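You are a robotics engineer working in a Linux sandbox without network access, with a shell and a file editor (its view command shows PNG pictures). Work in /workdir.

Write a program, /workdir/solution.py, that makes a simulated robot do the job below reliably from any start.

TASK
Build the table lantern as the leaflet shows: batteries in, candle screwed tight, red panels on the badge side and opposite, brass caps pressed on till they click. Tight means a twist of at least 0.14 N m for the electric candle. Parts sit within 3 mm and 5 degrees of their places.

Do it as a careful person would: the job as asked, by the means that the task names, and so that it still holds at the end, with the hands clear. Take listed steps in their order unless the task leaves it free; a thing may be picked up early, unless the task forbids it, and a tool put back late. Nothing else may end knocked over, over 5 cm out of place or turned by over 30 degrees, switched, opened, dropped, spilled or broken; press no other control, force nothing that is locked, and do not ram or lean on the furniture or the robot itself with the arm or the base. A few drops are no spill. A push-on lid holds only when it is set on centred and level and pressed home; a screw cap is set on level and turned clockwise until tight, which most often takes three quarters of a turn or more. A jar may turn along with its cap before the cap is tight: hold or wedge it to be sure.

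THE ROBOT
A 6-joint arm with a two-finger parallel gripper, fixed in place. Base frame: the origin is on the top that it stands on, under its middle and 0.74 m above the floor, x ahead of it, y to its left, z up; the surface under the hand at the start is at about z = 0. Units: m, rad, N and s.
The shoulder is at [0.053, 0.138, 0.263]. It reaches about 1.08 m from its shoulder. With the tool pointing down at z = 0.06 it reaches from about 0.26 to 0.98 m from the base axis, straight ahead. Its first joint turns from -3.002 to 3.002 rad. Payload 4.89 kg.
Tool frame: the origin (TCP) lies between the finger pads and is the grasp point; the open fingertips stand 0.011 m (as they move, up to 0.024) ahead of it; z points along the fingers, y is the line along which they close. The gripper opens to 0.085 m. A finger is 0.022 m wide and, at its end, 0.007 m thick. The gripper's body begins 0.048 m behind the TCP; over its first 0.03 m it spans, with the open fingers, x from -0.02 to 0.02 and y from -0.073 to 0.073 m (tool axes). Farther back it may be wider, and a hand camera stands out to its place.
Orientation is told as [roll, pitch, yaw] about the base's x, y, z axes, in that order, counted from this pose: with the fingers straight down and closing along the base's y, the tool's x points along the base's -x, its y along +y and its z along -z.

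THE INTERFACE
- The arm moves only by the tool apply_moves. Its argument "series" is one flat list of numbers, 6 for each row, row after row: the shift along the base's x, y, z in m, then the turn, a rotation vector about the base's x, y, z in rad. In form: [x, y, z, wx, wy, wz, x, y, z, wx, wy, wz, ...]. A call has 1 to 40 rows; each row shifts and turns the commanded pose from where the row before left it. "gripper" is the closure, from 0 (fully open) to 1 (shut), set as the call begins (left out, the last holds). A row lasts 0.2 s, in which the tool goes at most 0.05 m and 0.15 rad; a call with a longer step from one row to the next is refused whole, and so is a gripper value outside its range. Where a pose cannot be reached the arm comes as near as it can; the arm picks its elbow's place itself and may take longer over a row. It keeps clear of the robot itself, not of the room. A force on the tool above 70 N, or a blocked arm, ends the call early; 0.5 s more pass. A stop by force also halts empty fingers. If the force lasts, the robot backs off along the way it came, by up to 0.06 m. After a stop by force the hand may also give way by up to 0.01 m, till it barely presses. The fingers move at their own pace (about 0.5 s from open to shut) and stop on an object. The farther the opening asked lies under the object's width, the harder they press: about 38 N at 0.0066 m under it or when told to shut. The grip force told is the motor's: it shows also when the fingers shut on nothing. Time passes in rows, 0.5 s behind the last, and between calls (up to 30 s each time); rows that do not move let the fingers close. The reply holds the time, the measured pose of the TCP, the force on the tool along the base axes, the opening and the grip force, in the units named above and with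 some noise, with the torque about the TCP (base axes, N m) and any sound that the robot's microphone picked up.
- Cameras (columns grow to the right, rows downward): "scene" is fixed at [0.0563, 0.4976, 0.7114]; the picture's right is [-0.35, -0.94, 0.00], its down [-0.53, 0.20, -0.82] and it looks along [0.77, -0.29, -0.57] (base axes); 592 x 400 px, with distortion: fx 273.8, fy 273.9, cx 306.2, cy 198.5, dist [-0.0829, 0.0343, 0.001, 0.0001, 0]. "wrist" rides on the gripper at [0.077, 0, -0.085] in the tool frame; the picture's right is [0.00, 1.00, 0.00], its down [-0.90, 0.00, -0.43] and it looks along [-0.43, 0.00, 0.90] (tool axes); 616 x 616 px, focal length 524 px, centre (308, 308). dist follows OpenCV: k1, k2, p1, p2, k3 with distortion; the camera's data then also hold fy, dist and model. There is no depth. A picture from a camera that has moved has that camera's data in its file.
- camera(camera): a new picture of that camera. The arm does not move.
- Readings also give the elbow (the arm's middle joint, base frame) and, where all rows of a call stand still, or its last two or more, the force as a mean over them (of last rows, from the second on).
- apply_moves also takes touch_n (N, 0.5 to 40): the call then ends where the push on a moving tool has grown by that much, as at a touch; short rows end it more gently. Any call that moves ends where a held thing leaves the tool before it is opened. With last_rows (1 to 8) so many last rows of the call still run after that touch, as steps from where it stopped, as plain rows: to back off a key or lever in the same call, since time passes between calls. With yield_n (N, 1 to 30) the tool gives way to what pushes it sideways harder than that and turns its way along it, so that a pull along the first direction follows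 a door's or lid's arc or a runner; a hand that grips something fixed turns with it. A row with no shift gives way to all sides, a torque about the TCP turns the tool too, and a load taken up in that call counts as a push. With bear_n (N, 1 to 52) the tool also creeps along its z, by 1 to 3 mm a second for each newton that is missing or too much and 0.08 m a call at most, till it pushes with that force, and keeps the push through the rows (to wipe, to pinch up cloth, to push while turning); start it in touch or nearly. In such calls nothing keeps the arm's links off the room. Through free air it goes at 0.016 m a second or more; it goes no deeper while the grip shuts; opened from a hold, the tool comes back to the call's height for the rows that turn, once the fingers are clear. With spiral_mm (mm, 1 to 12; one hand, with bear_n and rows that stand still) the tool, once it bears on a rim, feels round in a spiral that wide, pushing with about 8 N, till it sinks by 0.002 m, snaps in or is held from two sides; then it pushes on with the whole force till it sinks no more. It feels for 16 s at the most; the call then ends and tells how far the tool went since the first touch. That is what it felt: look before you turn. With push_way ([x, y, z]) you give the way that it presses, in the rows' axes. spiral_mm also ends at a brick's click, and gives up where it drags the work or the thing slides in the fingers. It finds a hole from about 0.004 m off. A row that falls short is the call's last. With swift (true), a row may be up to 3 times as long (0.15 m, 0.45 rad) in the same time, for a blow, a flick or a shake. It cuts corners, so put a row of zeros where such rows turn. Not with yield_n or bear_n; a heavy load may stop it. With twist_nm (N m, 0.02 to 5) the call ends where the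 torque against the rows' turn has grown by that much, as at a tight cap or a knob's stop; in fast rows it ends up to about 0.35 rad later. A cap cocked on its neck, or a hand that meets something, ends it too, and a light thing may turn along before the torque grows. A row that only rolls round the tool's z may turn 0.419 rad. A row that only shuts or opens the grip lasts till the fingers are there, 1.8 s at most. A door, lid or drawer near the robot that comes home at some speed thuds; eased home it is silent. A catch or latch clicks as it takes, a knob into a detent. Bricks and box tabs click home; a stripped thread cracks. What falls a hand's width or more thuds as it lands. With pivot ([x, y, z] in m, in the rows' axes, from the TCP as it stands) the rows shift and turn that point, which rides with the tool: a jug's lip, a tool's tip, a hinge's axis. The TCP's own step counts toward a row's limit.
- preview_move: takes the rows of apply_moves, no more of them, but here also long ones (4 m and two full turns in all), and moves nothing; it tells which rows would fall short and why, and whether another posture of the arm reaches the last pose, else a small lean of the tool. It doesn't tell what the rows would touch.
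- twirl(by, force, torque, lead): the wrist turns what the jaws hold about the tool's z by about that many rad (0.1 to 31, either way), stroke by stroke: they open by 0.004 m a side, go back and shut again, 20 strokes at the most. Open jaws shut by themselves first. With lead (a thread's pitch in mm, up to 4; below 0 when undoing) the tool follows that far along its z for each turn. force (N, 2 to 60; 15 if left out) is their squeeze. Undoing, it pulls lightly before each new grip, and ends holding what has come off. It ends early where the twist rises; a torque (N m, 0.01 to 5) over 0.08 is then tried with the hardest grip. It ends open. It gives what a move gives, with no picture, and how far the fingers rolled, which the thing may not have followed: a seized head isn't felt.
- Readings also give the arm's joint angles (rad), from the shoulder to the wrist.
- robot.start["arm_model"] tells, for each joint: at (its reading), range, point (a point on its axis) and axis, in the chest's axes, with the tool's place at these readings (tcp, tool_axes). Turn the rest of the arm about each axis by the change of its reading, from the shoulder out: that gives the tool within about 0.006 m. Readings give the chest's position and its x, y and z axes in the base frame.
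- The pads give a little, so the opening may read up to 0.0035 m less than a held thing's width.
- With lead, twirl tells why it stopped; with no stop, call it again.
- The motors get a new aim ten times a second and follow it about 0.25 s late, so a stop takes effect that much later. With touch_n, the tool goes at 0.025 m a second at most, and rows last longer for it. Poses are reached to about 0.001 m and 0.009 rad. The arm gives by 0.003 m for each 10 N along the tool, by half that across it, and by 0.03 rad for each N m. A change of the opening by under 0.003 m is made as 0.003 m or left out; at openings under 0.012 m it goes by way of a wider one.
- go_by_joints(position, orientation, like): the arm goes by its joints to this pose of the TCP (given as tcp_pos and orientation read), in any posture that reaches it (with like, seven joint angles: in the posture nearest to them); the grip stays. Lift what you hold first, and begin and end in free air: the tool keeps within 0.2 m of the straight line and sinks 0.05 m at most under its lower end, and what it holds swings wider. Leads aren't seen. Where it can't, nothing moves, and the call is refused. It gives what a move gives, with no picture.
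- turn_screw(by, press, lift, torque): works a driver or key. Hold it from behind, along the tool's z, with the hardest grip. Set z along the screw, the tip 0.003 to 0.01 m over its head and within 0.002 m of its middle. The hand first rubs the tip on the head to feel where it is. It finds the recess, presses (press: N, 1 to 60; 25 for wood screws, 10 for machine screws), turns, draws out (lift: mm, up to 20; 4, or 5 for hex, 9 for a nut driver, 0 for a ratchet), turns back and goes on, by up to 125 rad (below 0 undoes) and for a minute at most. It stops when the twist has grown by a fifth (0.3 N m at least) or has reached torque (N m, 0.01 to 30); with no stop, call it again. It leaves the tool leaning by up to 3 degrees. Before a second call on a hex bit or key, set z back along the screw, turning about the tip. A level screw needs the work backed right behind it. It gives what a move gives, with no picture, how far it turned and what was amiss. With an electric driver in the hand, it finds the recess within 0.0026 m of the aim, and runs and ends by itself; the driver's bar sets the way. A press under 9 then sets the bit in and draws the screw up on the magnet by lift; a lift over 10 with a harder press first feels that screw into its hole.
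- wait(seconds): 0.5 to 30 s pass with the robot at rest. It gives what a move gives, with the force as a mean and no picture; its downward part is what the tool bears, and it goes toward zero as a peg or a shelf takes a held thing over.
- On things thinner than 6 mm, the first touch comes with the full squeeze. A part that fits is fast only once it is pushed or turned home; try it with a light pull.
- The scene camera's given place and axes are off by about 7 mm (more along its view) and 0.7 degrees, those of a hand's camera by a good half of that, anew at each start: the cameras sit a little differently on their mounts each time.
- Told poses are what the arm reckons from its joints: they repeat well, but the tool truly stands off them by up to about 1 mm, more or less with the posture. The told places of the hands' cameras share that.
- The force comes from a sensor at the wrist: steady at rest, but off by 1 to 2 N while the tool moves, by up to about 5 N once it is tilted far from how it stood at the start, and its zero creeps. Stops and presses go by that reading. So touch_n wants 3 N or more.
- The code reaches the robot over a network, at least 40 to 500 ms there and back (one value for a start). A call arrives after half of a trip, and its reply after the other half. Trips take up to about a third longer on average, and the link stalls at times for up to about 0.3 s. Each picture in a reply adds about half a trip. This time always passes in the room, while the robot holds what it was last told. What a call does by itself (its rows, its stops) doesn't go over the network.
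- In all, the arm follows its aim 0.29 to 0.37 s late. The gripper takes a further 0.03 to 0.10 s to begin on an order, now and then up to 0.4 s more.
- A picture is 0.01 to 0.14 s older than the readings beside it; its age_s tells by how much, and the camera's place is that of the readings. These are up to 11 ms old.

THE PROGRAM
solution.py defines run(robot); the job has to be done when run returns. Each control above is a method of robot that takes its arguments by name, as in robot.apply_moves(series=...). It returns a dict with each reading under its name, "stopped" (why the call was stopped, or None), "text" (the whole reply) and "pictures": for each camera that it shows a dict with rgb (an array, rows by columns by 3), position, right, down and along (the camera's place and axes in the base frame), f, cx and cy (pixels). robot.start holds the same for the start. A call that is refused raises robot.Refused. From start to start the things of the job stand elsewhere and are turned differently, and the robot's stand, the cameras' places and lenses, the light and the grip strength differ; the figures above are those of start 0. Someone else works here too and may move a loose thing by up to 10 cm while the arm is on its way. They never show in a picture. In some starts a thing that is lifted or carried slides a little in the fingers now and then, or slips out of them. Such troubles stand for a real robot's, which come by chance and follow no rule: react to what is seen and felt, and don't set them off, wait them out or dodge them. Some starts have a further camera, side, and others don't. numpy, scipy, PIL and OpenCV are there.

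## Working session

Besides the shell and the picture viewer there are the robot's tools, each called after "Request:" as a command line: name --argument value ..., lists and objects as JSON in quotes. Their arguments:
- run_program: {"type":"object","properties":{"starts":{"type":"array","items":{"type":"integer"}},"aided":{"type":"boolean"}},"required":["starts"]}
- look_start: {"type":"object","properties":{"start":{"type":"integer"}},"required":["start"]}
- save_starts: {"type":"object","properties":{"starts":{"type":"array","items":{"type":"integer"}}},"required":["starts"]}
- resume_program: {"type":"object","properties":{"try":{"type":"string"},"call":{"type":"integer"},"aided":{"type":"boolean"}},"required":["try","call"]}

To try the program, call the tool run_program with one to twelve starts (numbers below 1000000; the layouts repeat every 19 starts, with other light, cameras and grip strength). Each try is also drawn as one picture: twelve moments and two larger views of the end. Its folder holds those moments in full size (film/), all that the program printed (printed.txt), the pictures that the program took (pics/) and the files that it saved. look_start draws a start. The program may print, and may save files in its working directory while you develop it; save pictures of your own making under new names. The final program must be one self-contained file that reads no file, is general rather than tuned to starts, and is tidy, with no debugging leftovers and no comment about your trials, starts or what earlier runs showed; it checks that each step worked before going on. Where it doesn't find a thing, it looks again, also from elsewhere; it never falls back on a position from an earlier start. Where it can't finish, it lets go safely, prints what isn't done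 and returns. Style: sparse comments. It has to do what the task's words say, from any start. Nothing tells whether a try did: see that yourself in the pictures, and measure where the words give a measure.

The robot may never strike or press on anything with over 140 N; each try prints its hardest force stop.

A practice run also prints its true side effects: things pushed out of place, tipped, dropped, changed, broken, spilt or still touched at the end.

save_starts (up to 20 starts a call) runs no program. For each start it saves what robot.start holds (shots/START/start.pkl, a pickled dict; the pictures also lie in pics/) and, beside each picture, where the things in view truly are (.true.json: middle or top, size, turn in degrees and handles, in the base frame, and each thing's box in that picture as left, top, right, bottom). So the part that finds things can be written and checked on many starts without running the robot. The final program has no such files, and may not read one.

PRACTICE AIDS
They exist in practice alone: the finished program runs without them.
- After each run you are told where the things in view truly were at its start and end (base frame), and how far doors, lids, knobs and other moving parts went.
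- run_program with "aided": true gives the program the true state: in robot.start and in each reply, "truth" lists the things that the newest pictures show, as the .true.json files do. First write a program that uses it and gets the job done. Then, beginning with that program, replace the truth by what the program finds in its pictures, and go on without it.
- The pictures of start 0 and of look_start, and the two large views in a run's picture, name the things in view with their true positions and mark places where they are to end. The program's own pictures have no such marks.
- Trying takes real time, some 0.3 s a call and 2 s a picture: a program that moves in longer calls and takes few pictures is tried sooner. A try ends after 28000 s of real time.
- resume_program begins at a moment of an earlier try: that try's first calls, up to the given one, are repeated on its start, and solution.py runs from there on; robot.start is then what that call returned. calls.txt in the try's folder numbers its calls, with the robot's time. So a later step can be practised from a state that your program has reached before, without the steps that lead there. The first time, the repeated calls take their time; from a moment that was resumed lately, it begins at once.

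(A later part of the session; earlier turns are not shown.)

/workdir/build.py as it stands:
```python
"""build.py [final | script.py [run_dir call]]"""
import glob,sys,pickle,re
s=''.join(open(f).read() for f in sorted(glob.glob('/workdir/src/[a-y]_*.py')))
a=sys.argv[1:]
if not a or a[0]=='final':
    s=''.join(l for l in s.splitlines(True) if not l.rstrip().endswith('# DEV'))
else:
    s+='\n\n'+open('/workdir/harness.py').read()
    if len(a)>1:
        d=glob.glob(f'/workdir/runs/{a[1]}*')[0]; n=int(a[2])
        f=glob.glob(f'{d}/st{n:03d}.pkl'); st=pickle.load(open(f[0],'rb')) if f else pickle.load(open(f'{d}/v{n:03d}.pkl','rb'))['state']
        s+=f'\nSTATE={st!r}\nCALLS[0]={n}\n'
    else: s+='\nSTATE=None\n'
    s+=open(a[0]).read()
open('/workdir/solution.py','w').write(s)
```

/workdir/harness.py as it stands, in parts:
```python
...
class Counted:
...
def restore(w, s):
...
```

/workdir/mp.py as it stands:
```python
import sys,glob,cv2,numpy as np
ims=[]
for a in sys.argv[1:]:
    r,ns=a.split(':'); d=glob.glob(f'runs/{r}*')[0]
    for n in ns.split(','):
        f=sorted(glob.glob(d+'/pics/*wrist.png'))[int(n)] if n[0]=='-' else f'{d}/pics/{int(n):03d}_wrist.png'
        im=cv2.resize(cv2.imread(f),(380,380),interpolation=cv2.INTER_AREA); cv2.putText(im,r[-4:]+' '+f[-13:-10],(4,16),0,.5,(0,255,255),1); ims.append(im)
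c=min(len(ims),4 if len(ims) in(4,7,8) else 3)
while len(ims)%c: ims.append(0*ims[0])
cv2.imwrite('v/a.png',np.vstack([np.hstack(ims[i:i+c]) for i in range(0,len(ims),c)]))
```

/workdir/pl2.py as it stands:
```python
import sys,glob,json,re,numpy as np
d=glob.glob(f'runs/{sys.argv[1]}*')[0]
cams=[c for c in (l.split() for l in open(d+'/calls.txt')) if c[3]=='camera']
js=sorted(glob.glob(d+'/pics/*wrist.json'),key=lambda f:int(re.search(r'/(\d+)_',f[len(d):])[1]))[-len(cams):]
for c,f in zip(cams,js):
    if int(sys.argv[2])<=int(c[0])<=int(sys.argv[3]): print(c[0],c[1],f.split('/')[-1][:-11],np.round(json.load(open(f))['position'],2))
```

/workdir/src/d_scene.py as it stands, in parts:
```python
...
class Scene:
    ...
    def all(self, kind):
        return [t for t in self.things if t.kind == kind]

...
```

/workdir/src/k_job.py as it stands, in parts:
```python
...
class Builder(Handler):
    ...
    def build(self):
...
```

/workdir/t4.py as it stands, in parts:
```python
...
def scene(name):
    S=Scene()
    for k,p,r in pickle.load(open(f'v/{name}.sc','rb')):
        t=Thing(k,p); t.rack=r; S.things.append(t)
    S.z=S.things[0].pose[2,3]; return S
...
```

Request:
run_program --starts '[1024,1025,1026,1036,1037,1038]'

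```text
start 1024: the program ran to its end; ended at 1149 s after 483 calls; force stops 0; side effects: none; picture: runs/083_start1024/film.png
truly, at the start (base frame, m): lantern base middle [0.56, -0.365, 0.048], turned -99.0 degrees; lantern battery middle [0.682, -0.273, 0.045], turned 164.0 degrees; lantern battery middle [0.694, -0.125, 0.045], turned 8.0 degrees; grooved post middle [0.54, -0.148, 0.122], turned 90.0 degrees; grooved post middle [0.54, -0.092, 0.122], turned 180.0 degrees; grooved post middle [0.54, -0.038, 0.122], turned 90.0 degrees; grooved post middle [0.54, 0.017, 0.122], turned 0.0 degrees; red paper panel middle [0.58, -0.665, 0.08], turned -180.0 degrees; lattice strip middle [0.745, -0.663, 0.043], turned -180.0 degrees; blue paper panel middle [0.58, -0.61, 0.08], turned -180.0 degrees; lattice strip middle [0.745, -0.608, 0.043], turned -180.0 degrees; red paper panel middle [0.58, -0.555, 0.08], turned -180.0 degrees; lattice strip middle [0.745, -0.553, 0.043], turned -180.0 degrees; blue paper panel middle [0.58, -0.495, 0.08], turned -180.0 degrees; lattice strip middle [0.745, -0.498, 0.043], turned -180.0 degrees; lantern top frame middle [0.715, 0.137, 0.045], turned 145.0 degrees
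truly, at the end (base frame, m): lantern base middle [0.56, -0.365, 0.048], turned -99.0 degrees; lantern battery middle [0.558, -0.374, 0.08], turned 66.0 degrees; lantern battery middle [0.562, -0.358, 0.081], turned -84.0 degrees; grooved post middle [0.608, -0.432, 0.131], turned 81.0 degrees; grooved post middle [0.626, -0.317, 0.131], turned 171.0 degrees; grooved post middle [0.493, -0.414, 0.131], turned -9.0 degrees; grooved post middle [0.511, -0.299, 0.131], turned -99.0 degrees; red paper panel middle [0.616, -0.374, 0.111], turned 81.0 degrees; lattice strip middle [0.568, -0.308, 0.186], turned 171.0 degrees; blue paper panel middle [0.55, -0.422, 0.111], turned -9.0 degrees; lattice strip middle [0.502, -0.356, 0.186], turned -99.0 degrees; red paper panel middle [0.502, -0.356, 0.111], turned -99.0 degrees; lattice strip middle [0.616, -0.375, 0.186], turned 81.0 degrees; blue paper panel middle [0.568, -0.308, 0.111], turned 171.0 degrees; lattice strip middle [0.55, -0.423, 0.186], turned -9.0 degrees; lantern top frame middle [0.559, -0.365, 0.23], turned -99.0 degrees
the lantern is built

start 1025: the program ran to its end; ended at 1240 s after 489 calls; force stops 0; side effects: none; picture: runs/083_start1025/film.png
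truly, at the start (base frame, m): lantern base middle [0.678, -0.339, 0.048], turned 89.0 degrees; lantern battery middle [0.533, -0.09, 0.045], turned 171.0 degrees; lantern battery middle [0.784, -0.379, 0.045], turned -147.0 degrees; grooved post middle [0.59, -0.148, 0.122], turned 90.0 degrees; grooved post middle [0.59, -0.092, 0.122], turned 180.0 degrees; grooved post middle [0.59, -0.038, 0.122], turned 90.0 degrees; grooved post middle [0.59, 0.017, 0.122], turned 0.0 degrees; red paper panel middle [0.63, -0.665, 0.08], turned 180.0 degrees; lattice strip middle [0.795, -0.663, 0.043], turned 180.0 degrees; blue paper panel middle [0.63, -0.61, 0.08], turned -180.0 degrees; lattice strip middle [0.795, -0.608, 0.043], turned 180.0 degrees; red paper panel middle [0.63, -0.555, 0.08], turned 180.0 degrees; lattice strip middle [0.795, -0.553, 0.043], turned 180.0 degrees; blue paper panel middle [0.63, -0.495, 0.08], turned -180.0 degrees; lattice strip middle [0.795, -0.498, 0.043], turned 180.0 degrees; lantern top frame middle [0.711, 0.058, 0.045], turned 103.0 degrees
truly, at the end (base frame, m): lantern base middle [0.677, -0.339, 0.048], turned 89.0 degrees; grooved post middle [0.735, -0.397, 0.131], turned 89.0 degrees; grooved post middle [0.736, -0.282, 0.131], turned 179.0 degrees; grooved post middle [0.619, -0.396, 0.131], turned -1.0 degrees; grooved post middle [0.62, -0.28, 0.131], turned -91.0 degrees; red paper panel middle [0.736, -0.34, 0.111], turned 89.0 degrees; blue paper panel middle [0.677, -0.397, 0.111], turned 0.0 degrees; lattice strip middle [0.678, -0.281, 0.186], turned 179.0 degrees; red paper panel middle [0.62, -0.338, 0.111], turned -91.0 degrees; lattice strip middle [0.62, -0.338, 0.186], turned -91.0 degrees; blue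 paper panel middle [0.678, -0.281, 0.111], turned 179.0 degrees; lattice strip middle [0.736, -0.339, 0.186], turned 89.0 degrees; lantern top frame middle [0.677, -0.338, 0.23], turned 89.0 degrees; electric candle middle [0.677, -0.339, 0.103], turned -110.0 degrees; corner cap middle [0.619, -0.396, 0.228], turned -88.0 degrees; corner cap middle [0.62, -0.28, 0.228], turned -101.0 degrees
the lantern is built

start 1026: the program ran to its end; ended at 1272 s after 473 calls; force stops 0; side effects: none; picture: runs/083_start1026/film.png
truly, at the start (base frame, m): lantern base middle [0.537, 0.071, 0.028], turned 45.0 degrees; lantern battery middle [0.58, -0.055, 0.025], turned 46.0 degrees; lantern battery middle [0.489, 0.206, 0.025], turned -169.0 degrees; grooved post middle [0.596, 0.257, 0.102], turned 45.0 degrees; grooved post middle [0.635, 0.295, 0.102], turned 135.0 degrees; grooved post middle [0.673, 0.334, 0.102], turned 45.0 degrees; grooved post middle [0.712, 0.373, 0.102], turned -45.0 degrees; red paper panel middle [0.258, -0.138, 0.06], turned 135.0 degrees; lattice strip middle [0.377, -0.253, 0.023], turned 135.0 degrees; blue paper panel middle [0.297, -0.099, 0.06], turned 135.0 degrees; lattice strip middle [0.416, -0.214, 0.023], turned 135.0 degrees; red paper panel middle [0.336, -0.06, 0.06], turned 135.0 degrees; lattice strip middle [0.454, -0.175, 0.023], turned 135.0 degrees; blue paper panel middle [0.378, -0.017, 0.06], turned 135.0 degrees; lattice strip middle [0.493, -0.136, 0.023], turned 135.0 degrees; lantern top frame middle [0.852, 0.232, 0.025], turned -147.0 degrees
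truly, at the end (base frame, m): lantern base middle [0.536, 0.071, 0.028], turned 45.0 degrees; lantern battery middle [0.542, 0.077, 0.06], turned 90.0 degrees; lantern battery middle [0.53, 0.065, 0.06], turned -123.0 degrees; grooved post middle [0.455, 0.071, 0.111], turned -45.0 degrees; grooved post middle [0.536, -0.011, 0.111], turned 45.0 degrees; grooved post middle [0.537, 0.153, 0.111], turned -135.0 degrees; grooved post middle [0.618, 0.071, 0.111], turned 135.0 degrees; red paper panel middle [0.496, 0.113, 0.091], turned -135.0 degrees; lattice strip middle [0.496, 0.03, 0.166], turned -45.0 degrees; blue paper panel middle [0.496, 0.03, 0.091], turned -45.0 degrees; lattice strip middle [0.496, 0.113, 0.166], turned -135.0 degrees; red paper panel middle [0.578, 0.03, 0.091], turned 45.0 degrees; lattice strip middle [0.578, 0.03, 0.166], turned 45.0 degrees; blue paper panel middle [0.578, 0.112, 0.091], turned 135.0 degrees; lattice strip middle [0.578, 0.112, 0.166], turned 135.0 degrees; lantern top frame middle [0.536, 0.071, 0.21], turned -135.0 degrees
setback: the lantern does not show where it was
the lantern is built

start 1036: the program ran to its end; ended at 1218 s after 478 calls; force stops 0; side effects: none; picture: runs/083_start1036/film.png
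truly, at the start (base frame, m): lantern base middle [0.615, -0.355, 0.048], turned 99.0 degrees; lantern battery middle [0.544, -0.231, 0.045], turned -88.0 degrees; lantern battery middle [0.789, -0.389, 0.045], turned 154.0 degrees; grooved post middle [0.54, -0.148, 0.122], turned 90.0 degrees; grooved post middle [0.54, -0.092, 0.122], turned 180.0 degrees; grooved post middle [0.54, -0.038, 0.122], turned 90.0 degrees; grooved post middle [0.54, 0.017, 0.122], turned 0.0 degrees; red paper panel middle [0.58, -0.665, 0.08], turned 180.0 degrees; lattice strip middle [0.745, -0.663, 0.043], turned 180.0 degrees; blue paper panel middle [0.58, -0.61, 0.08], turned -180.0 degrees; lattice strip middle [0.745, -0.608, 0.043], turned 180.0 degrees; red paper panel middle [0.58, -0.555, 0.08], turned 180.0 degrees; lattice strip middle [0.745, -0.553, 0.043], turned 180.0 degrees; blue paper panel middle [0.58, -0.495, 0.08], turned -180.0 degrees; lattice strip middle [0.745, -0.498, 0.043], turned 180.0 degrees; lantern top frame middle [0.691, 0.142, 0.045], turned -116.0 degrees
truly, at the end (base frame, m): lantern base middle [0.614, -0.355, 0.048], turned 100.0 degrees; grooved post middle [0.681, -0.403, 0.131], turned 100.0 degrees; grooved post middle [0.662, -0.288, 0.131], turned -170.0 degrees; grooved post middle [0.567, -0.422, 0.131], turned 10.0 degrees; grooved post middle [0.547, -0.308, 0.131], turned -81.0 degrees; red paper panel middle [0.672, -0.346, 0.111], turned 100.0 degrees; lattice strip middle [0.558, -0.365, 0.186], turned -80.0 degrees; blue paper panel middle [0.624, -0.412, 0.111], turned 10.0 degrees; lattice strip middle [0.672, -0.346, 0.186], turned 100.0 degrees; red paper panel middle [0.557, -0.365, 0.111], turned -80.0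 degrees; lattice strip middle [0.624, -0.412, 0.186], turned 10.0 degrees; blue paper panel middle [0.604, -0.298, 0.111], turned -170.0 degrees; lattice strip middle [0.605, -0.298, 0.186], turned -170.0 degrees; lantern top frame middle [0.614, -0.355, 0.23], turned 100.0 degrees; electric candle middle [0.614, -0.355, 0.103], turned -116.0 degrees; corner cap middle [0.567, -0.422, 0.228], turned -127.0 degrees
the lantern is built

start 1037: the program ran to its end; ended at 953 s after 530 calls; force stops 0; side effects: none; picture: runs/083_start1037/film.png
truly, at the start (base frame, m): lantern base middle [0.668, -0.306, 0.048], turned -162.0 degrees; lantern battery middle [0.81, -0.438, 0.045], turned 70.0 degrees; lantern battery middle [0.753, -0.154, 0.045], turned -74.0 degrees; grooved post middle [0.59, -0.148, 0.122], turned 90.0 degrees; grooved post middle [0.59, -0.092, 0.122], turned 180.0 degrees; grooved post middle [0.59, -0.038, 0.122], turned 90.0 degrees; grooved post middle [0.59, 0.017, 0.122], turned 0.0 degrees; red paper panel middle [0.63, -0.665, 0.08], turned 180.0 degrees; lattice strip middle [0.795, -0.663, 0.043], turned 180.0 degrees; blue paper panel middle [0.63, -0.61, 0.08], turned -180.0 degrees; lattice strip middle [0.795, -0.608, 0.043], turned 180.0 degrees; red paper panel middle [0.63, -0.555, 0.08], turned 180.0 degrees; lattice strip middle [0.795, -0.553, 0.043], turned 180.0 degrees; blue paper panel middle [0.63, -0.495, 0.08], turned -180.0 degrees; lattice strip middle [0.795, -0.498, 0.043], turned 180.0 degrees; lantern top frame middle [0.815, -0.006, 0.045], turned 78.0 degrees
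truly, at the end (base frame, m): lantern base middle [0.668, -0.306, 0.048], turned -162.0 degrees; grooved post middle [0.59, -0.148, 0.122], turned 90.0 degrees; grooved post middle [0.59, -0.092, 0.122], turned 180.0 degrees; grooved post middle [0.59, -0.038, 0.122], turned 90.0 degrees; grooved post middle [0.59, 0.017, 0.122], turned 0.0 degrees; red paper panel middle [0.63, -0.665, 0.08], turned 180.0 degrees; lattice strip middle [0.795, -0.663, 0.043], turned 180.0 degrees; blue paper panel middle [0.63, -0.61, 0.08], turned -180.0 degrees; lattice strip middle [0.795, -0.608, 0.043], turned 180.0 degrees; red paper panel middle [0.63, -0.555, 0.08], turned 180.0 degrees; lattice strip middle [0.795, -0.553, 0.043], turned 180.0 degrees; blue paper panel middle [0.63, -0.495, 0.08], turned -180.0 degrees; lattice strip middle [0.795, -0.498, 0.043], turned 180.0 degrees; lantern top frame middle [0.815, -0.006, 0.045], turned 78.0 degrees; electric candle middle [0.675, -0.295, 0.115], turned -116.0 degrees; corner cap middle [0.55, 0.068, 0.029], turned -39.0 degrees
setback: the lantern does not show where it was
setback: the candle is not on its socket
setback: a candle is not to be found
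setback: a candle is not to be found
setback: a candle is not to be found
setback: a candle is not to be found
setback: a candle is not to be found
setback: a candle is not to be found
setback: a candle is not to be found
setback: a candle is not to be found
setback: a candle is not to be found
setback: a candle is not to be found
setback: a candle is not to be found
setback: a candle is not to be found
setback: a candle is not to be found
setback: a candle is not to be found
not done: 1 x candle not fitted, 4 x post not fitted, 4 x panel not fitted, 4 x strip not fitted, 1 x frame not fitted, 4 x cap not fitted

start 1038: the program ran to its end; ended at 1367 s after 593 calls; force stops 0; side effects: none; picture: runs/083_start1038/film.png
truly, at the start (base frame, m): lantern base middle [0.721, -0.385, 0.048], turned 85.0 degrees; lantern battery middle [0.665, -0.246, 0.045], turned 69.0 degrees; lantern battery middle [0.653, -0.173, 0.045], turned -110.0 degrees; grooved post middle [0.54, -0.148, 0.122], turned 90.0 degrees; grooved post middle [0.54, -0.092, 0.122], turned 180.0 degrees; grooved post middle [0.54, -0.038, 0.122], turned 90.0 degrees; grooved post middle [0.54, 0.017, 0.122], turned 0.0 degrees; red paper panel middle [0.58, -0.665, 0.08], turned 180.0 degrees; lattice strip middle [0.745, -0.663, 0.043], turned 180.0 degrees; blue paper panel middle [0.58, -0.61, 0.08], turned -180.0 degrees; lattice strip middle [0.745, -0.608, 0.043], turned 180.0 degrees; red paper panel middle [0.58, -0.555, 0.08], turned 180.0 degrees; lattice strip middle [0.745, -0.553, 0.043], turned 180.0 degrees; blue paper panel middle [0.58, -0.495, 0.08], turned -180.0 degrees; lattice strip middle [0.745, -0.498, 0.043], turned 180.0 degrees; lantern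 top frame middle [0.707, 0.007, 0.045], turned -61.0 degrees
truly, at the end (base frame, m): lantern base middle [0.722, -0.358, 0.048], turned 85.0 degrees; grooved post middle [0.774, -0.421, 0.131], turned 85.0 degrees; grooved post middle [0.659, -0.41, 0.131], turned -6.0 degrees; grooved post middle [0.67, -0.295, 0.131], turned -95.0 degrees; red paper panel middle [0.779, -0.364, 0.111], turned 84.0 degrees; lattice strip middle [0.78, -0.364, 0.186], turned 85.0 degrees; blue paper panel middle [0.717, -0.416, 0.111], turned -5.0 degrees; red paper panel middle [0.664, -0.352, 0.111], turned -95.0 degrees; blue paper panel middle [0.728, -0.3, 0.111], turned 175.0 degrees; lattice strip middle [0.664, -0.353, 0.186], turned -95.0 degrees; lantern top frame middle [0.722, -0.358, 0.23], turned -95.0 degrees; electric candle middle [0.722, -0.358, 0.103], turned -11.0 degrees; corner cap middle [0.774, -0.421, 0.228], turned -143.0 degrees; corner cap middle [0.67, -0.295, 0.228], turned -81.0 degrees; corner cap middle [0.659, -0.41, 0.228], turned -125.0 degrees; corner cap middle [0.785, -0.306, 0.228], turned 115.0 degrees
setback: the candle is not where it was
setback: the lantern does not show where it was
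setback: the candle does not go into its seat
setback: the candle has shifted
setback: stopped in row 11: the held thing left the tool; the commanded pose is now the measured one
setback: the post slipped out of the fingers
setback: stopped in row 12: the held thing left the tool; the commanded pose is now the measured one
setback: the post slipped out of the fingers
setback: stopped in row 13: the held thing left the tool; the commanded pose is now the measured one
setback: the cap slipped out of the fingers
setback: the cap is not where it was
the lantern is built
```

```bash
cd /workdir && python3 pl2.py 083_start1037 95 175 | tr '\n' ';'; grep -n "def see_lantern" -A62 src/i_finder.py
```

```text
96 226.8 116 [ 0.75 -0.3   0.24];104 242.8 125 [ 0.68 -0.15  0.22];110 258.4 132 [ 0.73 -0.29  0.22];124 275.8 148 [ 0.66 -0.23  0.24];129 286.2 153 [ 0.96 -0.2   0.16];135 303.8 160 [ 0.64 -0.36  0.23];137 309.8 163 [ 0.52 -0.23  0.46];139 314.4 165 [ 0.68 -0.47  0.46];142 324.5 168 [ 0.64 -0.36  0.23];153 353.6 181 [ 0.71 -0.37  0.27];158 360.9 186 [ 0.75 -0.44  0.36];160 365.0 188 [ 0.51 -0.31  0.37];162 369.7 190 [ 0.83 -0.2   0.27];164 374.1 193 [ 0.86 -0.02  0.27];166 377.6 195 [ 0.74 -0.16  0.37];168 383.2 197 [ 0.86 -0.02  0.27];170 386.7 199 [ 1.   -0.08  0.27];172 390.1 201 [ 0.83 -0.3   0.37];174 398.1 204 [ 1.   -0.08  0.27];154:    def see_lantern(self, view):
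155-        """The base's pose as this view shows it. A poor view will do only after a check from elsewhere."""
156-        found = fit(self.lantern_shape(), self.base.pose, [view], (0.002, 0.002, 0.0002, 0, 0, 0.01),
157-                    self.scene.but(self.base, *self.seated), reach=0.003)
158-        log('  lantern', diff(inverse(self.base.pose) @ found.pose), found.score, found.count)  # DEV
159-        if found.support > 1.5:
160-            return found.pose
161-        if self.base_checked:
162-            return self.base.pose
163-        self.base_moved = True
164-        raise Trouble("the lantern does not show where it was")
165-
166-    def find_lantern(self):
167-        base, views = self.base, []
168-        shape, others = self.lantern_shape(), self.scene.but(base, self.held, *self.seated)
169-        for _ in range(4):
170-            views.append(self.look(base.pose[None, :3, 3] + 0.1 * EZ, 0.38, views, [base] + self.seated))
171-            plan, fits = Plan(views, base.pose[:2, 3] - 0.3, base.pose[:2, 3] + 0.3), []
172-            for T in plan.matches(shape, level(0, 0, self.scene.z), PI / 2, 4) + [base.pose]:
173-                nearest = min((T @ turned(EZ, k * PI / 2) for k in range(4)), key=lambda P: apart(P, base.pose)[1])
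174-                badged = facing_badge(nearest, views, others)
175-                fits.append(fit(shape, nearest if badged is None else badged, views, ON_TABLE, others, reach=0.006))
176-            best = max(fits, key=lambda f: f.score * (f.count > 100))
177-            log('find lantern', desc(best.pose), best.score, best.count)  # DEV
178-            if best.score > 0.42 and len(views) > 1:
179-                self.move_lantern(best.pose)
180-                self.base_moved, self.base_checked = False, True
181-                return
182-        raise Trouble("the lantern is not to be seen")
183-
184-    def forget(self, thing):
185-        self.last_seen[thing.kind] = np.r_[thing.centre[:2], self.scene.z]
186-        self.scene.things.remove(thing)
187-
188-    def see_leaflet(self, leaflet):
189-        """Corrects the leaflet's pose after it has been moved."""
190-        views = []
191-        with contextlib.suppress(Blocked):
192-            for end in (-0.12, 0.12):
193-                views.append(self.look(carry(leaflet.pose, [(end, 0.12, 0.21)]), 0.3, (), [leaflet]))
194-        found = fit(leaflet.shape, leaflet.pose, views, ON_TABLE, self.scene.but(leaflet), reach=0.012)
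195-        log('  seen', diff(inverse(leaflet.pose) @ found.pose), found.score, found.count)  # DEV
196-        if found.support > 1:
197-            leaflet.pose = found.pose
198-
199-    def restock(self, kind):
200-        """Looks for a missing thing: round the spot where it was last, then all over the table."""
201-        spot, views = self.last_seen.pop(kind, None), []
202-        if kind == "leaflet":
203-            return self.scene.find_leaflet(Plan(self.fresh_survey(), *WORK_AREA))
204-        self.open_to(OPEN)
205-        if spot is not None:
206-            around = spot + 0.06 * np.array([(a, b, 0.2) for a, b in CORNERS + ((0, 0),)])
207-            for _ in range(4):
208-                views.append(self.look(around, 0.3 + 1.2 * SHAPES[kind].radius, views))
209-                if len(views) > 1 and self.search(kind, views):
210-                    return
211-        if not self.search(kind, views + self.fresh_survey()):
212-            raise Trouble(f"a {kind} is not to be found")
213-
214-    def search(self, kind, views):
215-        """Adds missing things of this kind that show in their rack, in a seat or on the table."""
216-        scene, wanted, added = self.scene, NEEDED[kind], []
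```

```bash
cd /workdir && python3 mp.py 083_start1037:153,160,168,181,186,188
```

```text
(no output)
```

View /workdir/v/a.png

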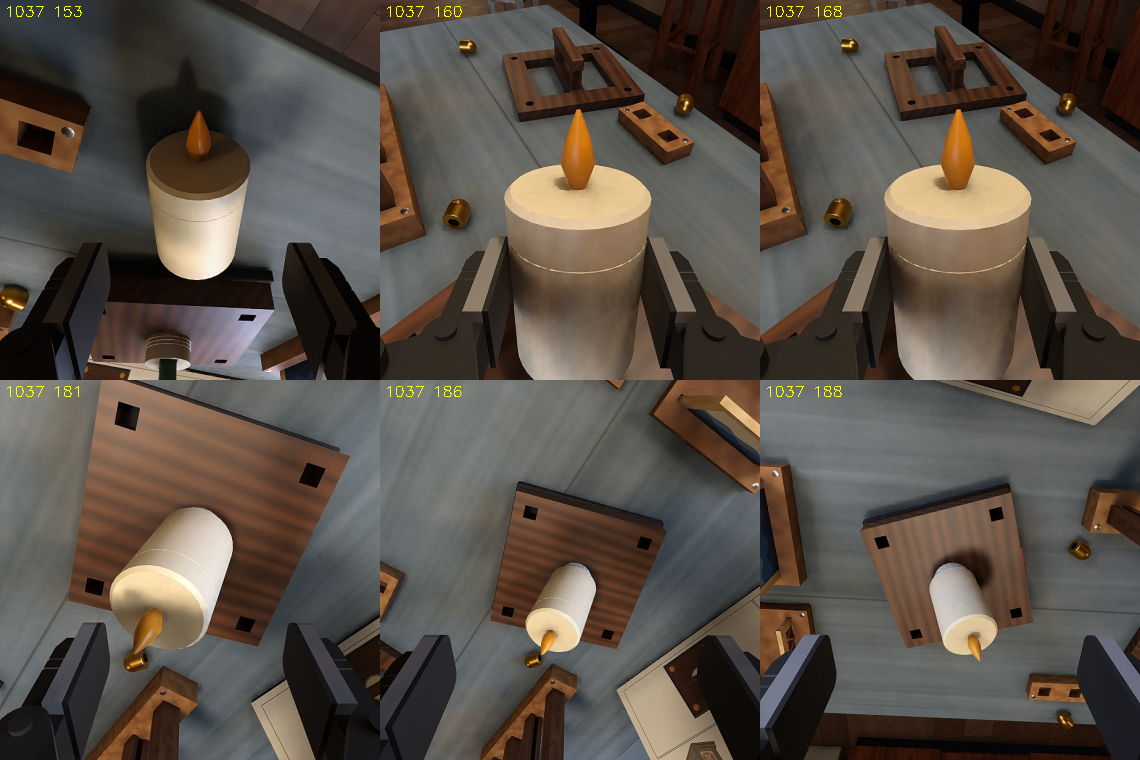

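```bash
cd /workdir && sed -n '214,236p' src/i_finder.py; grep -n "def lantern_shape" -B12 -A8 src/i_finder.py; cat > e7.py <<'E'
def run(robot):
    w = Builder(Counted(robot))
    if STATE: restore(w, STATE)
    att = w.attempt; n = [0]
    def attempt(a, *k):
        r = att(a, *k); n[0] += w.unsettled and a == w.step
        if n[0] > 5 or any(t.secured for t in w.scene.all('candle')): raise SystemError('dev stop')
        return r
    w.attempt = attempt
    try: w.build()
    except SystemError: print('candle tight:', any(t.secured for t in w.scene.all('candle')))
E
python3 build.py e7.py
```

```text
    def search(self, kind, views):
        """Adds missing things of this kind that show in their rack, in a seat or on the table."""
        scene, wanted, added = self.scene, NEEDED[kind], []
        fits = [(fit_racked(part, views, scene.things), None) for part in scene.empty_slots(kind)]
        for seat in self.free_seats(kind):
            fits.append((fit(SHAPES[kind], self.base.pose @ seat.pose, views, (0.0005, 0.0005, 0.002, 0, 0, 0),
                             scene.things, reach=0.003), seat))
        log('  slots', [(round(f.score, 2), f.count) for f, _ in fits])  # DEV
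        for found, seat in sorted(fits, key=lambda pair: -pair[0].score):
            if found.score > 0.55 and found.count > 40 and seat not in self.felt_empty and len(scene.all(kind)) < wanted:
                added.append(Thing(kind, self.base.pose @ seat.pose if seat else found.pose))
                added[-1].seat = seat
                scene.things.append(added[-1])
        if kind in ROUND:
            added += self.follow_hints(kind, views)
        elif len(scene.all(kind)) < wanted:
            added += scene.add_found(kind, scene.find_astray(kind, views), wanted, astray=True)
        log('search', kind, [desc(t.pose) for t in added])  # DEV
        for part in added:
            if not part.seat and (kind == "panel" or (kind == "post" and part.upright)):
                self.read_marks(part, views)
        return added

133-            if part.kind == "panel":
134-                reading = part.red = is_red(part.pose, views + closer, self.scene.things)
135-            else:
136-                reading = facing_grooves(part.pose, views + closer, self.scene.but(part), both=len(closer) < 3)
137-                part.pose = part.pose if reading is None else reading
138-            if reading is not None:
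139-                log('  marks', part.kind, len(closer))  # DEV
140-                return closer
141-            closer.append(self.look(part.centre[None] + 0.03 * EZ, 0.3, closer, [part]))
142-        self.forget(part)
143-        raise Trouble(f"the sides of a {part.kind} are not to be seen")
144-
145:    def lantern_shape(self):
146-        back = inverse(self.base.pose)
147-        return Assembly([(t.shape, back @ t.pose) for t in [self.base] + self.seated])
148-
149-    def move_lantern(self, T):
150-        change = level(*T[:2, 3], self.scene.z, heading(T[:3, 0])) @ inverse(self.base.pose)
151-        for thing in [self.base] + self.seated:
152-            thing.pose = change @ thing.pose
153-
```

Request:
run_program --starts '[1037,1018]' --aided true

```text
start 1037: the program ran to its end; ended at 377 s after 166 calls; force stops 0; side effects: none; picture: runs/084_start1037/film.png
truly, at the start (base frame, m): lantern base middle [0.668, -0.306, 0.048], turned -162.0 degrees; lantern battery middle [0.81, -0.438, 0.045], turned 70.0 degrees; lantern battery middle [0.753, -0.154, 0.045], turned -74.0 degrees; grooved post middle [0.59, -0.148, 0.122], turned 90.0 degrees; grooved post middle [0.59, -0.092, 0.122], turned 180.0 degrees; grooved post middle [0.59, -0.038, 0.122], turned 90.0 degrees; grooved post middle [0.59, 0.017, 0.122], turned 0.0 degrees; red paper panel middle [0.63, -0.665, 0.08], turned 180.0 degrees; lattice strip middle [0.795, -0.663, 0.043], turned 180.0 degrees; blue paper panel middle [0.63, -0.61, 0.08], turned -180.0 degrees; lattice strip middle [0.795, -0.608, 0.043], turned 180.0 degrees; red paper panel middle [0.63, -0.555, 0.08], turned 180.0 degrees; lattice strip middle [0.795, -0.553, 0.043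], turned 180.0 degrees; blue paper panel middle [0.63, -0.495, 0.08], turned -180.0 degrees; lattice strip middle [0.795, -0.498, 0.043], turned 180.0 degrees; lantern top frame middle [0.815, -0.006, 0.045], turned 78.0 degrees
truly, at the end (base frame, m): lantern base middle [0.667, -0.305, 0.048], turned -162.0 degrees; grooved post middle [0.59, -0.092, 0.122], turned 180.0 degrees; grooved post middle [0.59, -0.038, 0.122], turned 90.0 degrees; grooved post middle [0.59, 0.017, 0.122], turned 0.0 degrees; red paper panel middle [0.63, -0.665, 0.08], turned 180.0 degrees; lattice strip middle [0.795, -0.663, 0.043], turned 180.0 degrees; blue paper panel middle [0.63, -0.61, 0.08], turned -180.0 degrees; lattice strip middle [0.795, -0.608, 0.043], turned 180.0 degrees; red paper panel middle [0.63, -0.555, 0.08], turned 180.0 degrees; lattice strip middle [0.795, -0.553, 0.043], turned 180.0 degrees; blue paper panel middle [0.63, -0.495, 0.08], turned -180.0 degrees; lattice strip middle [0.795, -0.498, 0.043], turned 180.0 degrees; lantern top frame middle [0.815, -0.006, 0.045], turned 78.0 degrees; electric candle middle [0.667, -0.305, 0.103], turned -107.0 degrees; corner cap middle [0.638, -0.166, 0.029], turned 58.0 degrees; lantern leaflet middle [0.38, -0.371, 0.153], turned 80.0 degrees
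setback: the lantern does not show where it was
candle tight: True

start 1018: the program ran to its end; ended at 462 s after 192 calls; force stops 0; side effects: none; picture: runs/084_start1018/film.png
truly, at the start (base frame, m): lantern base middle [0.668, -0.306, 0.048], turned -162.0 degrees; lantern battery middle [0.81, -0.438, 0.045], turned 70.0 degrees; lantern battery middle [0.753, -0.154, 0.045], turned -74.0 degrees; grooved post middle [0.59, -0.148, 0.122], turned 90.0 degrees; grooved post middle [0.59, -0.092, 0.122], turned 180.0 degrees; grooved post middle [0.59, -0.038, 0.122], turned 90.0 degrees; grooved post middle [0.59, 0.017, 0.122], turned 0.0 degrees; red paper panel middle [0.63, -0.665, 0.08], turned 180.0 degrees; lattice strip middle [0.795, -0.662, 0.043], turned 180.0 degrees; blue paper panel middle [0.63, -0.61, 0.08], turned -180.0 degrees; lattice strip middle [0.795, -0.607, 0.043], turned 180.0 degrees; red paper panel middle [0.63, -0.555, 0.08], turned 180.0 degrees; lattice strip middle [0.795, -0.552, 0.043], turned 180.0 degrees; blue paper panel middle [0.63, -0.495, 0.08], turned -180.0 degrees; lattice strip middle [0.795, -0.497, 0.043], turned 180.0 degrees; lantern top frame middle [0.815, -0.006, 0.045], turned 78.0 degrees
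truly, at the end (base frame, m): lantern base middle [0.667, -0.305, 0.048], turned -162.0 degrees; grooved post middle [0.59, -0.148, 0.122], turned 90.0 degrees; grooved post middle [0.59, -0.092, 0.122], turned 180.0 degrees; grooved post middle [0.59, -0.038, 0.122], turned 90.0 degrees; grooved post middle [0.59, 0.017, 0.122], turned 0.0 degrees; red paper panel middle [0.63, -0.665, 0.08], turned 180.0 degrees; lattice strip middle [0.795, -0.662, 0.043], turned 180.0 degrees; blue paper panel middle [0.63, -0.61, 0.08], turned -180.0 degrees; lattice strip middle [0.795, -0.607, 0.043], turned 180.0 degrees; red paper panel middle [0.63, -0.555, 0.08], turned 180.0 degrees; lattice strip middle [0.795, -0.552, 0.043], turned 180.0 degrees; blue paper panel middle [0.63, -0.495, 0.08], turned -180.0 degrees; lattice strip middle [0.795, -0.497, 0.043], turned 180.0 degrees; lantern top frame middle [0.815, -0.006, 0.045], turned 78.0 degrees; electric candle middle [0.667, -0.305, 0.103], turned 148.0 degrees; corner cap middle [0.55, 0.068, 0.029], turned -39.0 degrees
setback: the lantern does not show where it was
setback: the candle has to be taken anew
setback: the candle is not where it was
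candle tight: True
```

```bash
cd /workdir && for r in runs/084_*; do echo $r; sed -n '/TAKE candle/,$p' $r/log.txt | grep -v twist | cut -c1-120 | head -36; done
```

```text
runs/084_start1018
[132 291s] TAKE candle (802.1,-269.8,43.9) yaw 24.1 tilt 90.0 0.689 [-0.39  1.25  0.56  1.55  1.84  2.36]
[135 294s]   confirm d(0.0,0.3,0.2)mm r(3,0,0) 0.616 131
[137 298s]   gripped 0.0475 d(0.5,0.3,-0.7)mm r(-0,-1,4) [-1.  -0.1 -0.1] 45
[138 300s] PUT 2 [-0.98  0.92  1.34  1.35  0.62  0.58]
[141 309s]   hold d(1.5,-0.2,0.3)mm r(-1,-18,-2) 0.414 128
[141 309s]   lantern d(0.0,0.0,0.0)mm r(0,0,0) 0 0
[141 309s] SETBACK the lantern does not show where it was
[143 316s] find lantern (667.0,-305.3,19.9) yaw -162.2 tilt 0.0 0.795 187
[145 322s] find lantern (667.0,-305.4,19.9) yaw -162.2 tilt 0.0 0.824 345
[145 322s] DOWN (650.0,170.0,19.9) yaw -60.0 tilt 0.0
[147 328s]   hold d(1.3,0.4,0.5)mm r(-1,-27,-1) 0.433 129
[148 331s]   down d(-0.3,0.3,3.5)mm r(-3,1,1) [0.  0.7 0. ]
[150 332s] SETBACK the candle has to be taken anew
[150 332s] TAKE candle (650.0,170.0,19.9) yaw -60.0 tilt 0.0 0 [0.06 0.6  1.82 2.42 1.57 1.11]
[153 337s]   confirm d(0.8,-1.6,0.0)mm r(0,0,0) 0.0925 129
[153 338s] SETBACK the candle is not where it was
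[158 343s]   slots [(0.0, 0)]
[162 353s]   hint candle (698.5,187.8,19.9) yaw -0.0 tilt 0.0 0.753 -> 0.73 ['(698.5,188.0,19.9) yaw 0.0 tilt 0.0']
[162 353s] search candle ['(698.5,188.0,19.9) yaw 0.0 tilt 0.0']
[162 353s] TAKE candle (698.5,188.0,19.9) yaw 0.0 tilt 0.0 0 [0.08 0.69 1.65 2.34 1.57 0.08]
[165 357s]   confirm d(0.1,-0.0,0.0)mm r(0,0,0) 0.659 129
[167 361s]   gripped 0.048 d(-0.5,0.2,-0.9)mm r(-0,5,0) [-0.1  0.   0.1] 44.7
[168 363s] PUT 2 [-0.67  0.65  1.59  2.23  1.57  2.17]
[171 372s]   hold d(-0.2,-0.1,0.0)mm r(-1,19,0) 0.517 126
[171 372s]   lantern d(-0.2,0.2,-0.1)mm r(0,0,1) 0.825 138
[172 375s]   lower d(-0.1,-0.1,1.3)mm r(1,4,-0) [-0.3 -0.3 -0.5]
[177 382s]   lantern d(0.0,-0.2,-0.2)mm r(0,0,-0) 0.814 343
[179 387s]   gripped 0.0473 d(0.1,0.1,-1.8)mm r(5,2,2) [-0.7  0.2  2.5] 44.4
[180 398s] SCREW 5.8 -0.02 [-0.5 -0.3 -0.4]
[184 412s] SCREW 11.6 0.03 [-0.7  0.6  0.1]
[190 423s] SCREW 12.4 0.22 [-0.4  0.   0. ]
runs/084_start1037
[128 265s] TAKE candle (802.5,-270.1,44.0) yaw 24.1 tilt 90.0 0.683 [-0.39  1.25  0.56  1.55  1.84  2.36]
[131 268s]   confirm d(0.0,0.2,1.3)mm r(1,0,0) 0.641 130
[133 272s]   gripped 0.0476 d(0.1,0.7,-0.5)mm r(1,1,3) [ 1.2 -0.2 -0.1] 39.9
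[134 274s] PUT 2 [-0.98  0.92  1.33  1.35  0.62  0.57]
[137 282s]   hold d(0.7,0.1,0.0)mm r(-1,-5,-1) 0.51 115
[137 282s]   lantern d(0.0,0.0,0.0)mm r(0,0,0) 0 0
[137 282s] SETBACK the lantern does not show where it was
[139 290s] find lantern (667.3,-305.2,20.0) yaw -162.3 tilt 0.0 0.863 203
[141 295s] find lantern (667.6,-305.1,20.0) yaw -162.2 tilt 0.0 0.859 352
[141 295s] PUT 2 [-0.99  0.92  1.33  1.34  0.62  0.57]
[144 304s]   hold d(0.2,0.1,0.0)mm r(0,0,0) 0.502 115
[144 304s]   lantern d(0.0,0.0,0.0)mm r(0,0,0) 0 0
[145 306s]   lower d(-0.2,0.3,1.5)mm r(-2,-3,1) [2.1 0.  0. ]
[151 315s]   lantern d(0.2,0.5,0.1)mm r(0,0,-0) 0.803 336
[153 319s]   gripped 0.048 d(0.4,-0.2,-0.9)mm r(2,2,-0) [ 0.6 -0.1  0.8] 39.8
[154 330s] SCREW 5.8 0.02 [-0.2 -0.7  0.5]
[158 345s] SCREW 11.6 0.01 [0.1 0.6 3.3]
[164 355s] SCREW 12.4 0.22 [ 1.  -0.7  0.5]
```

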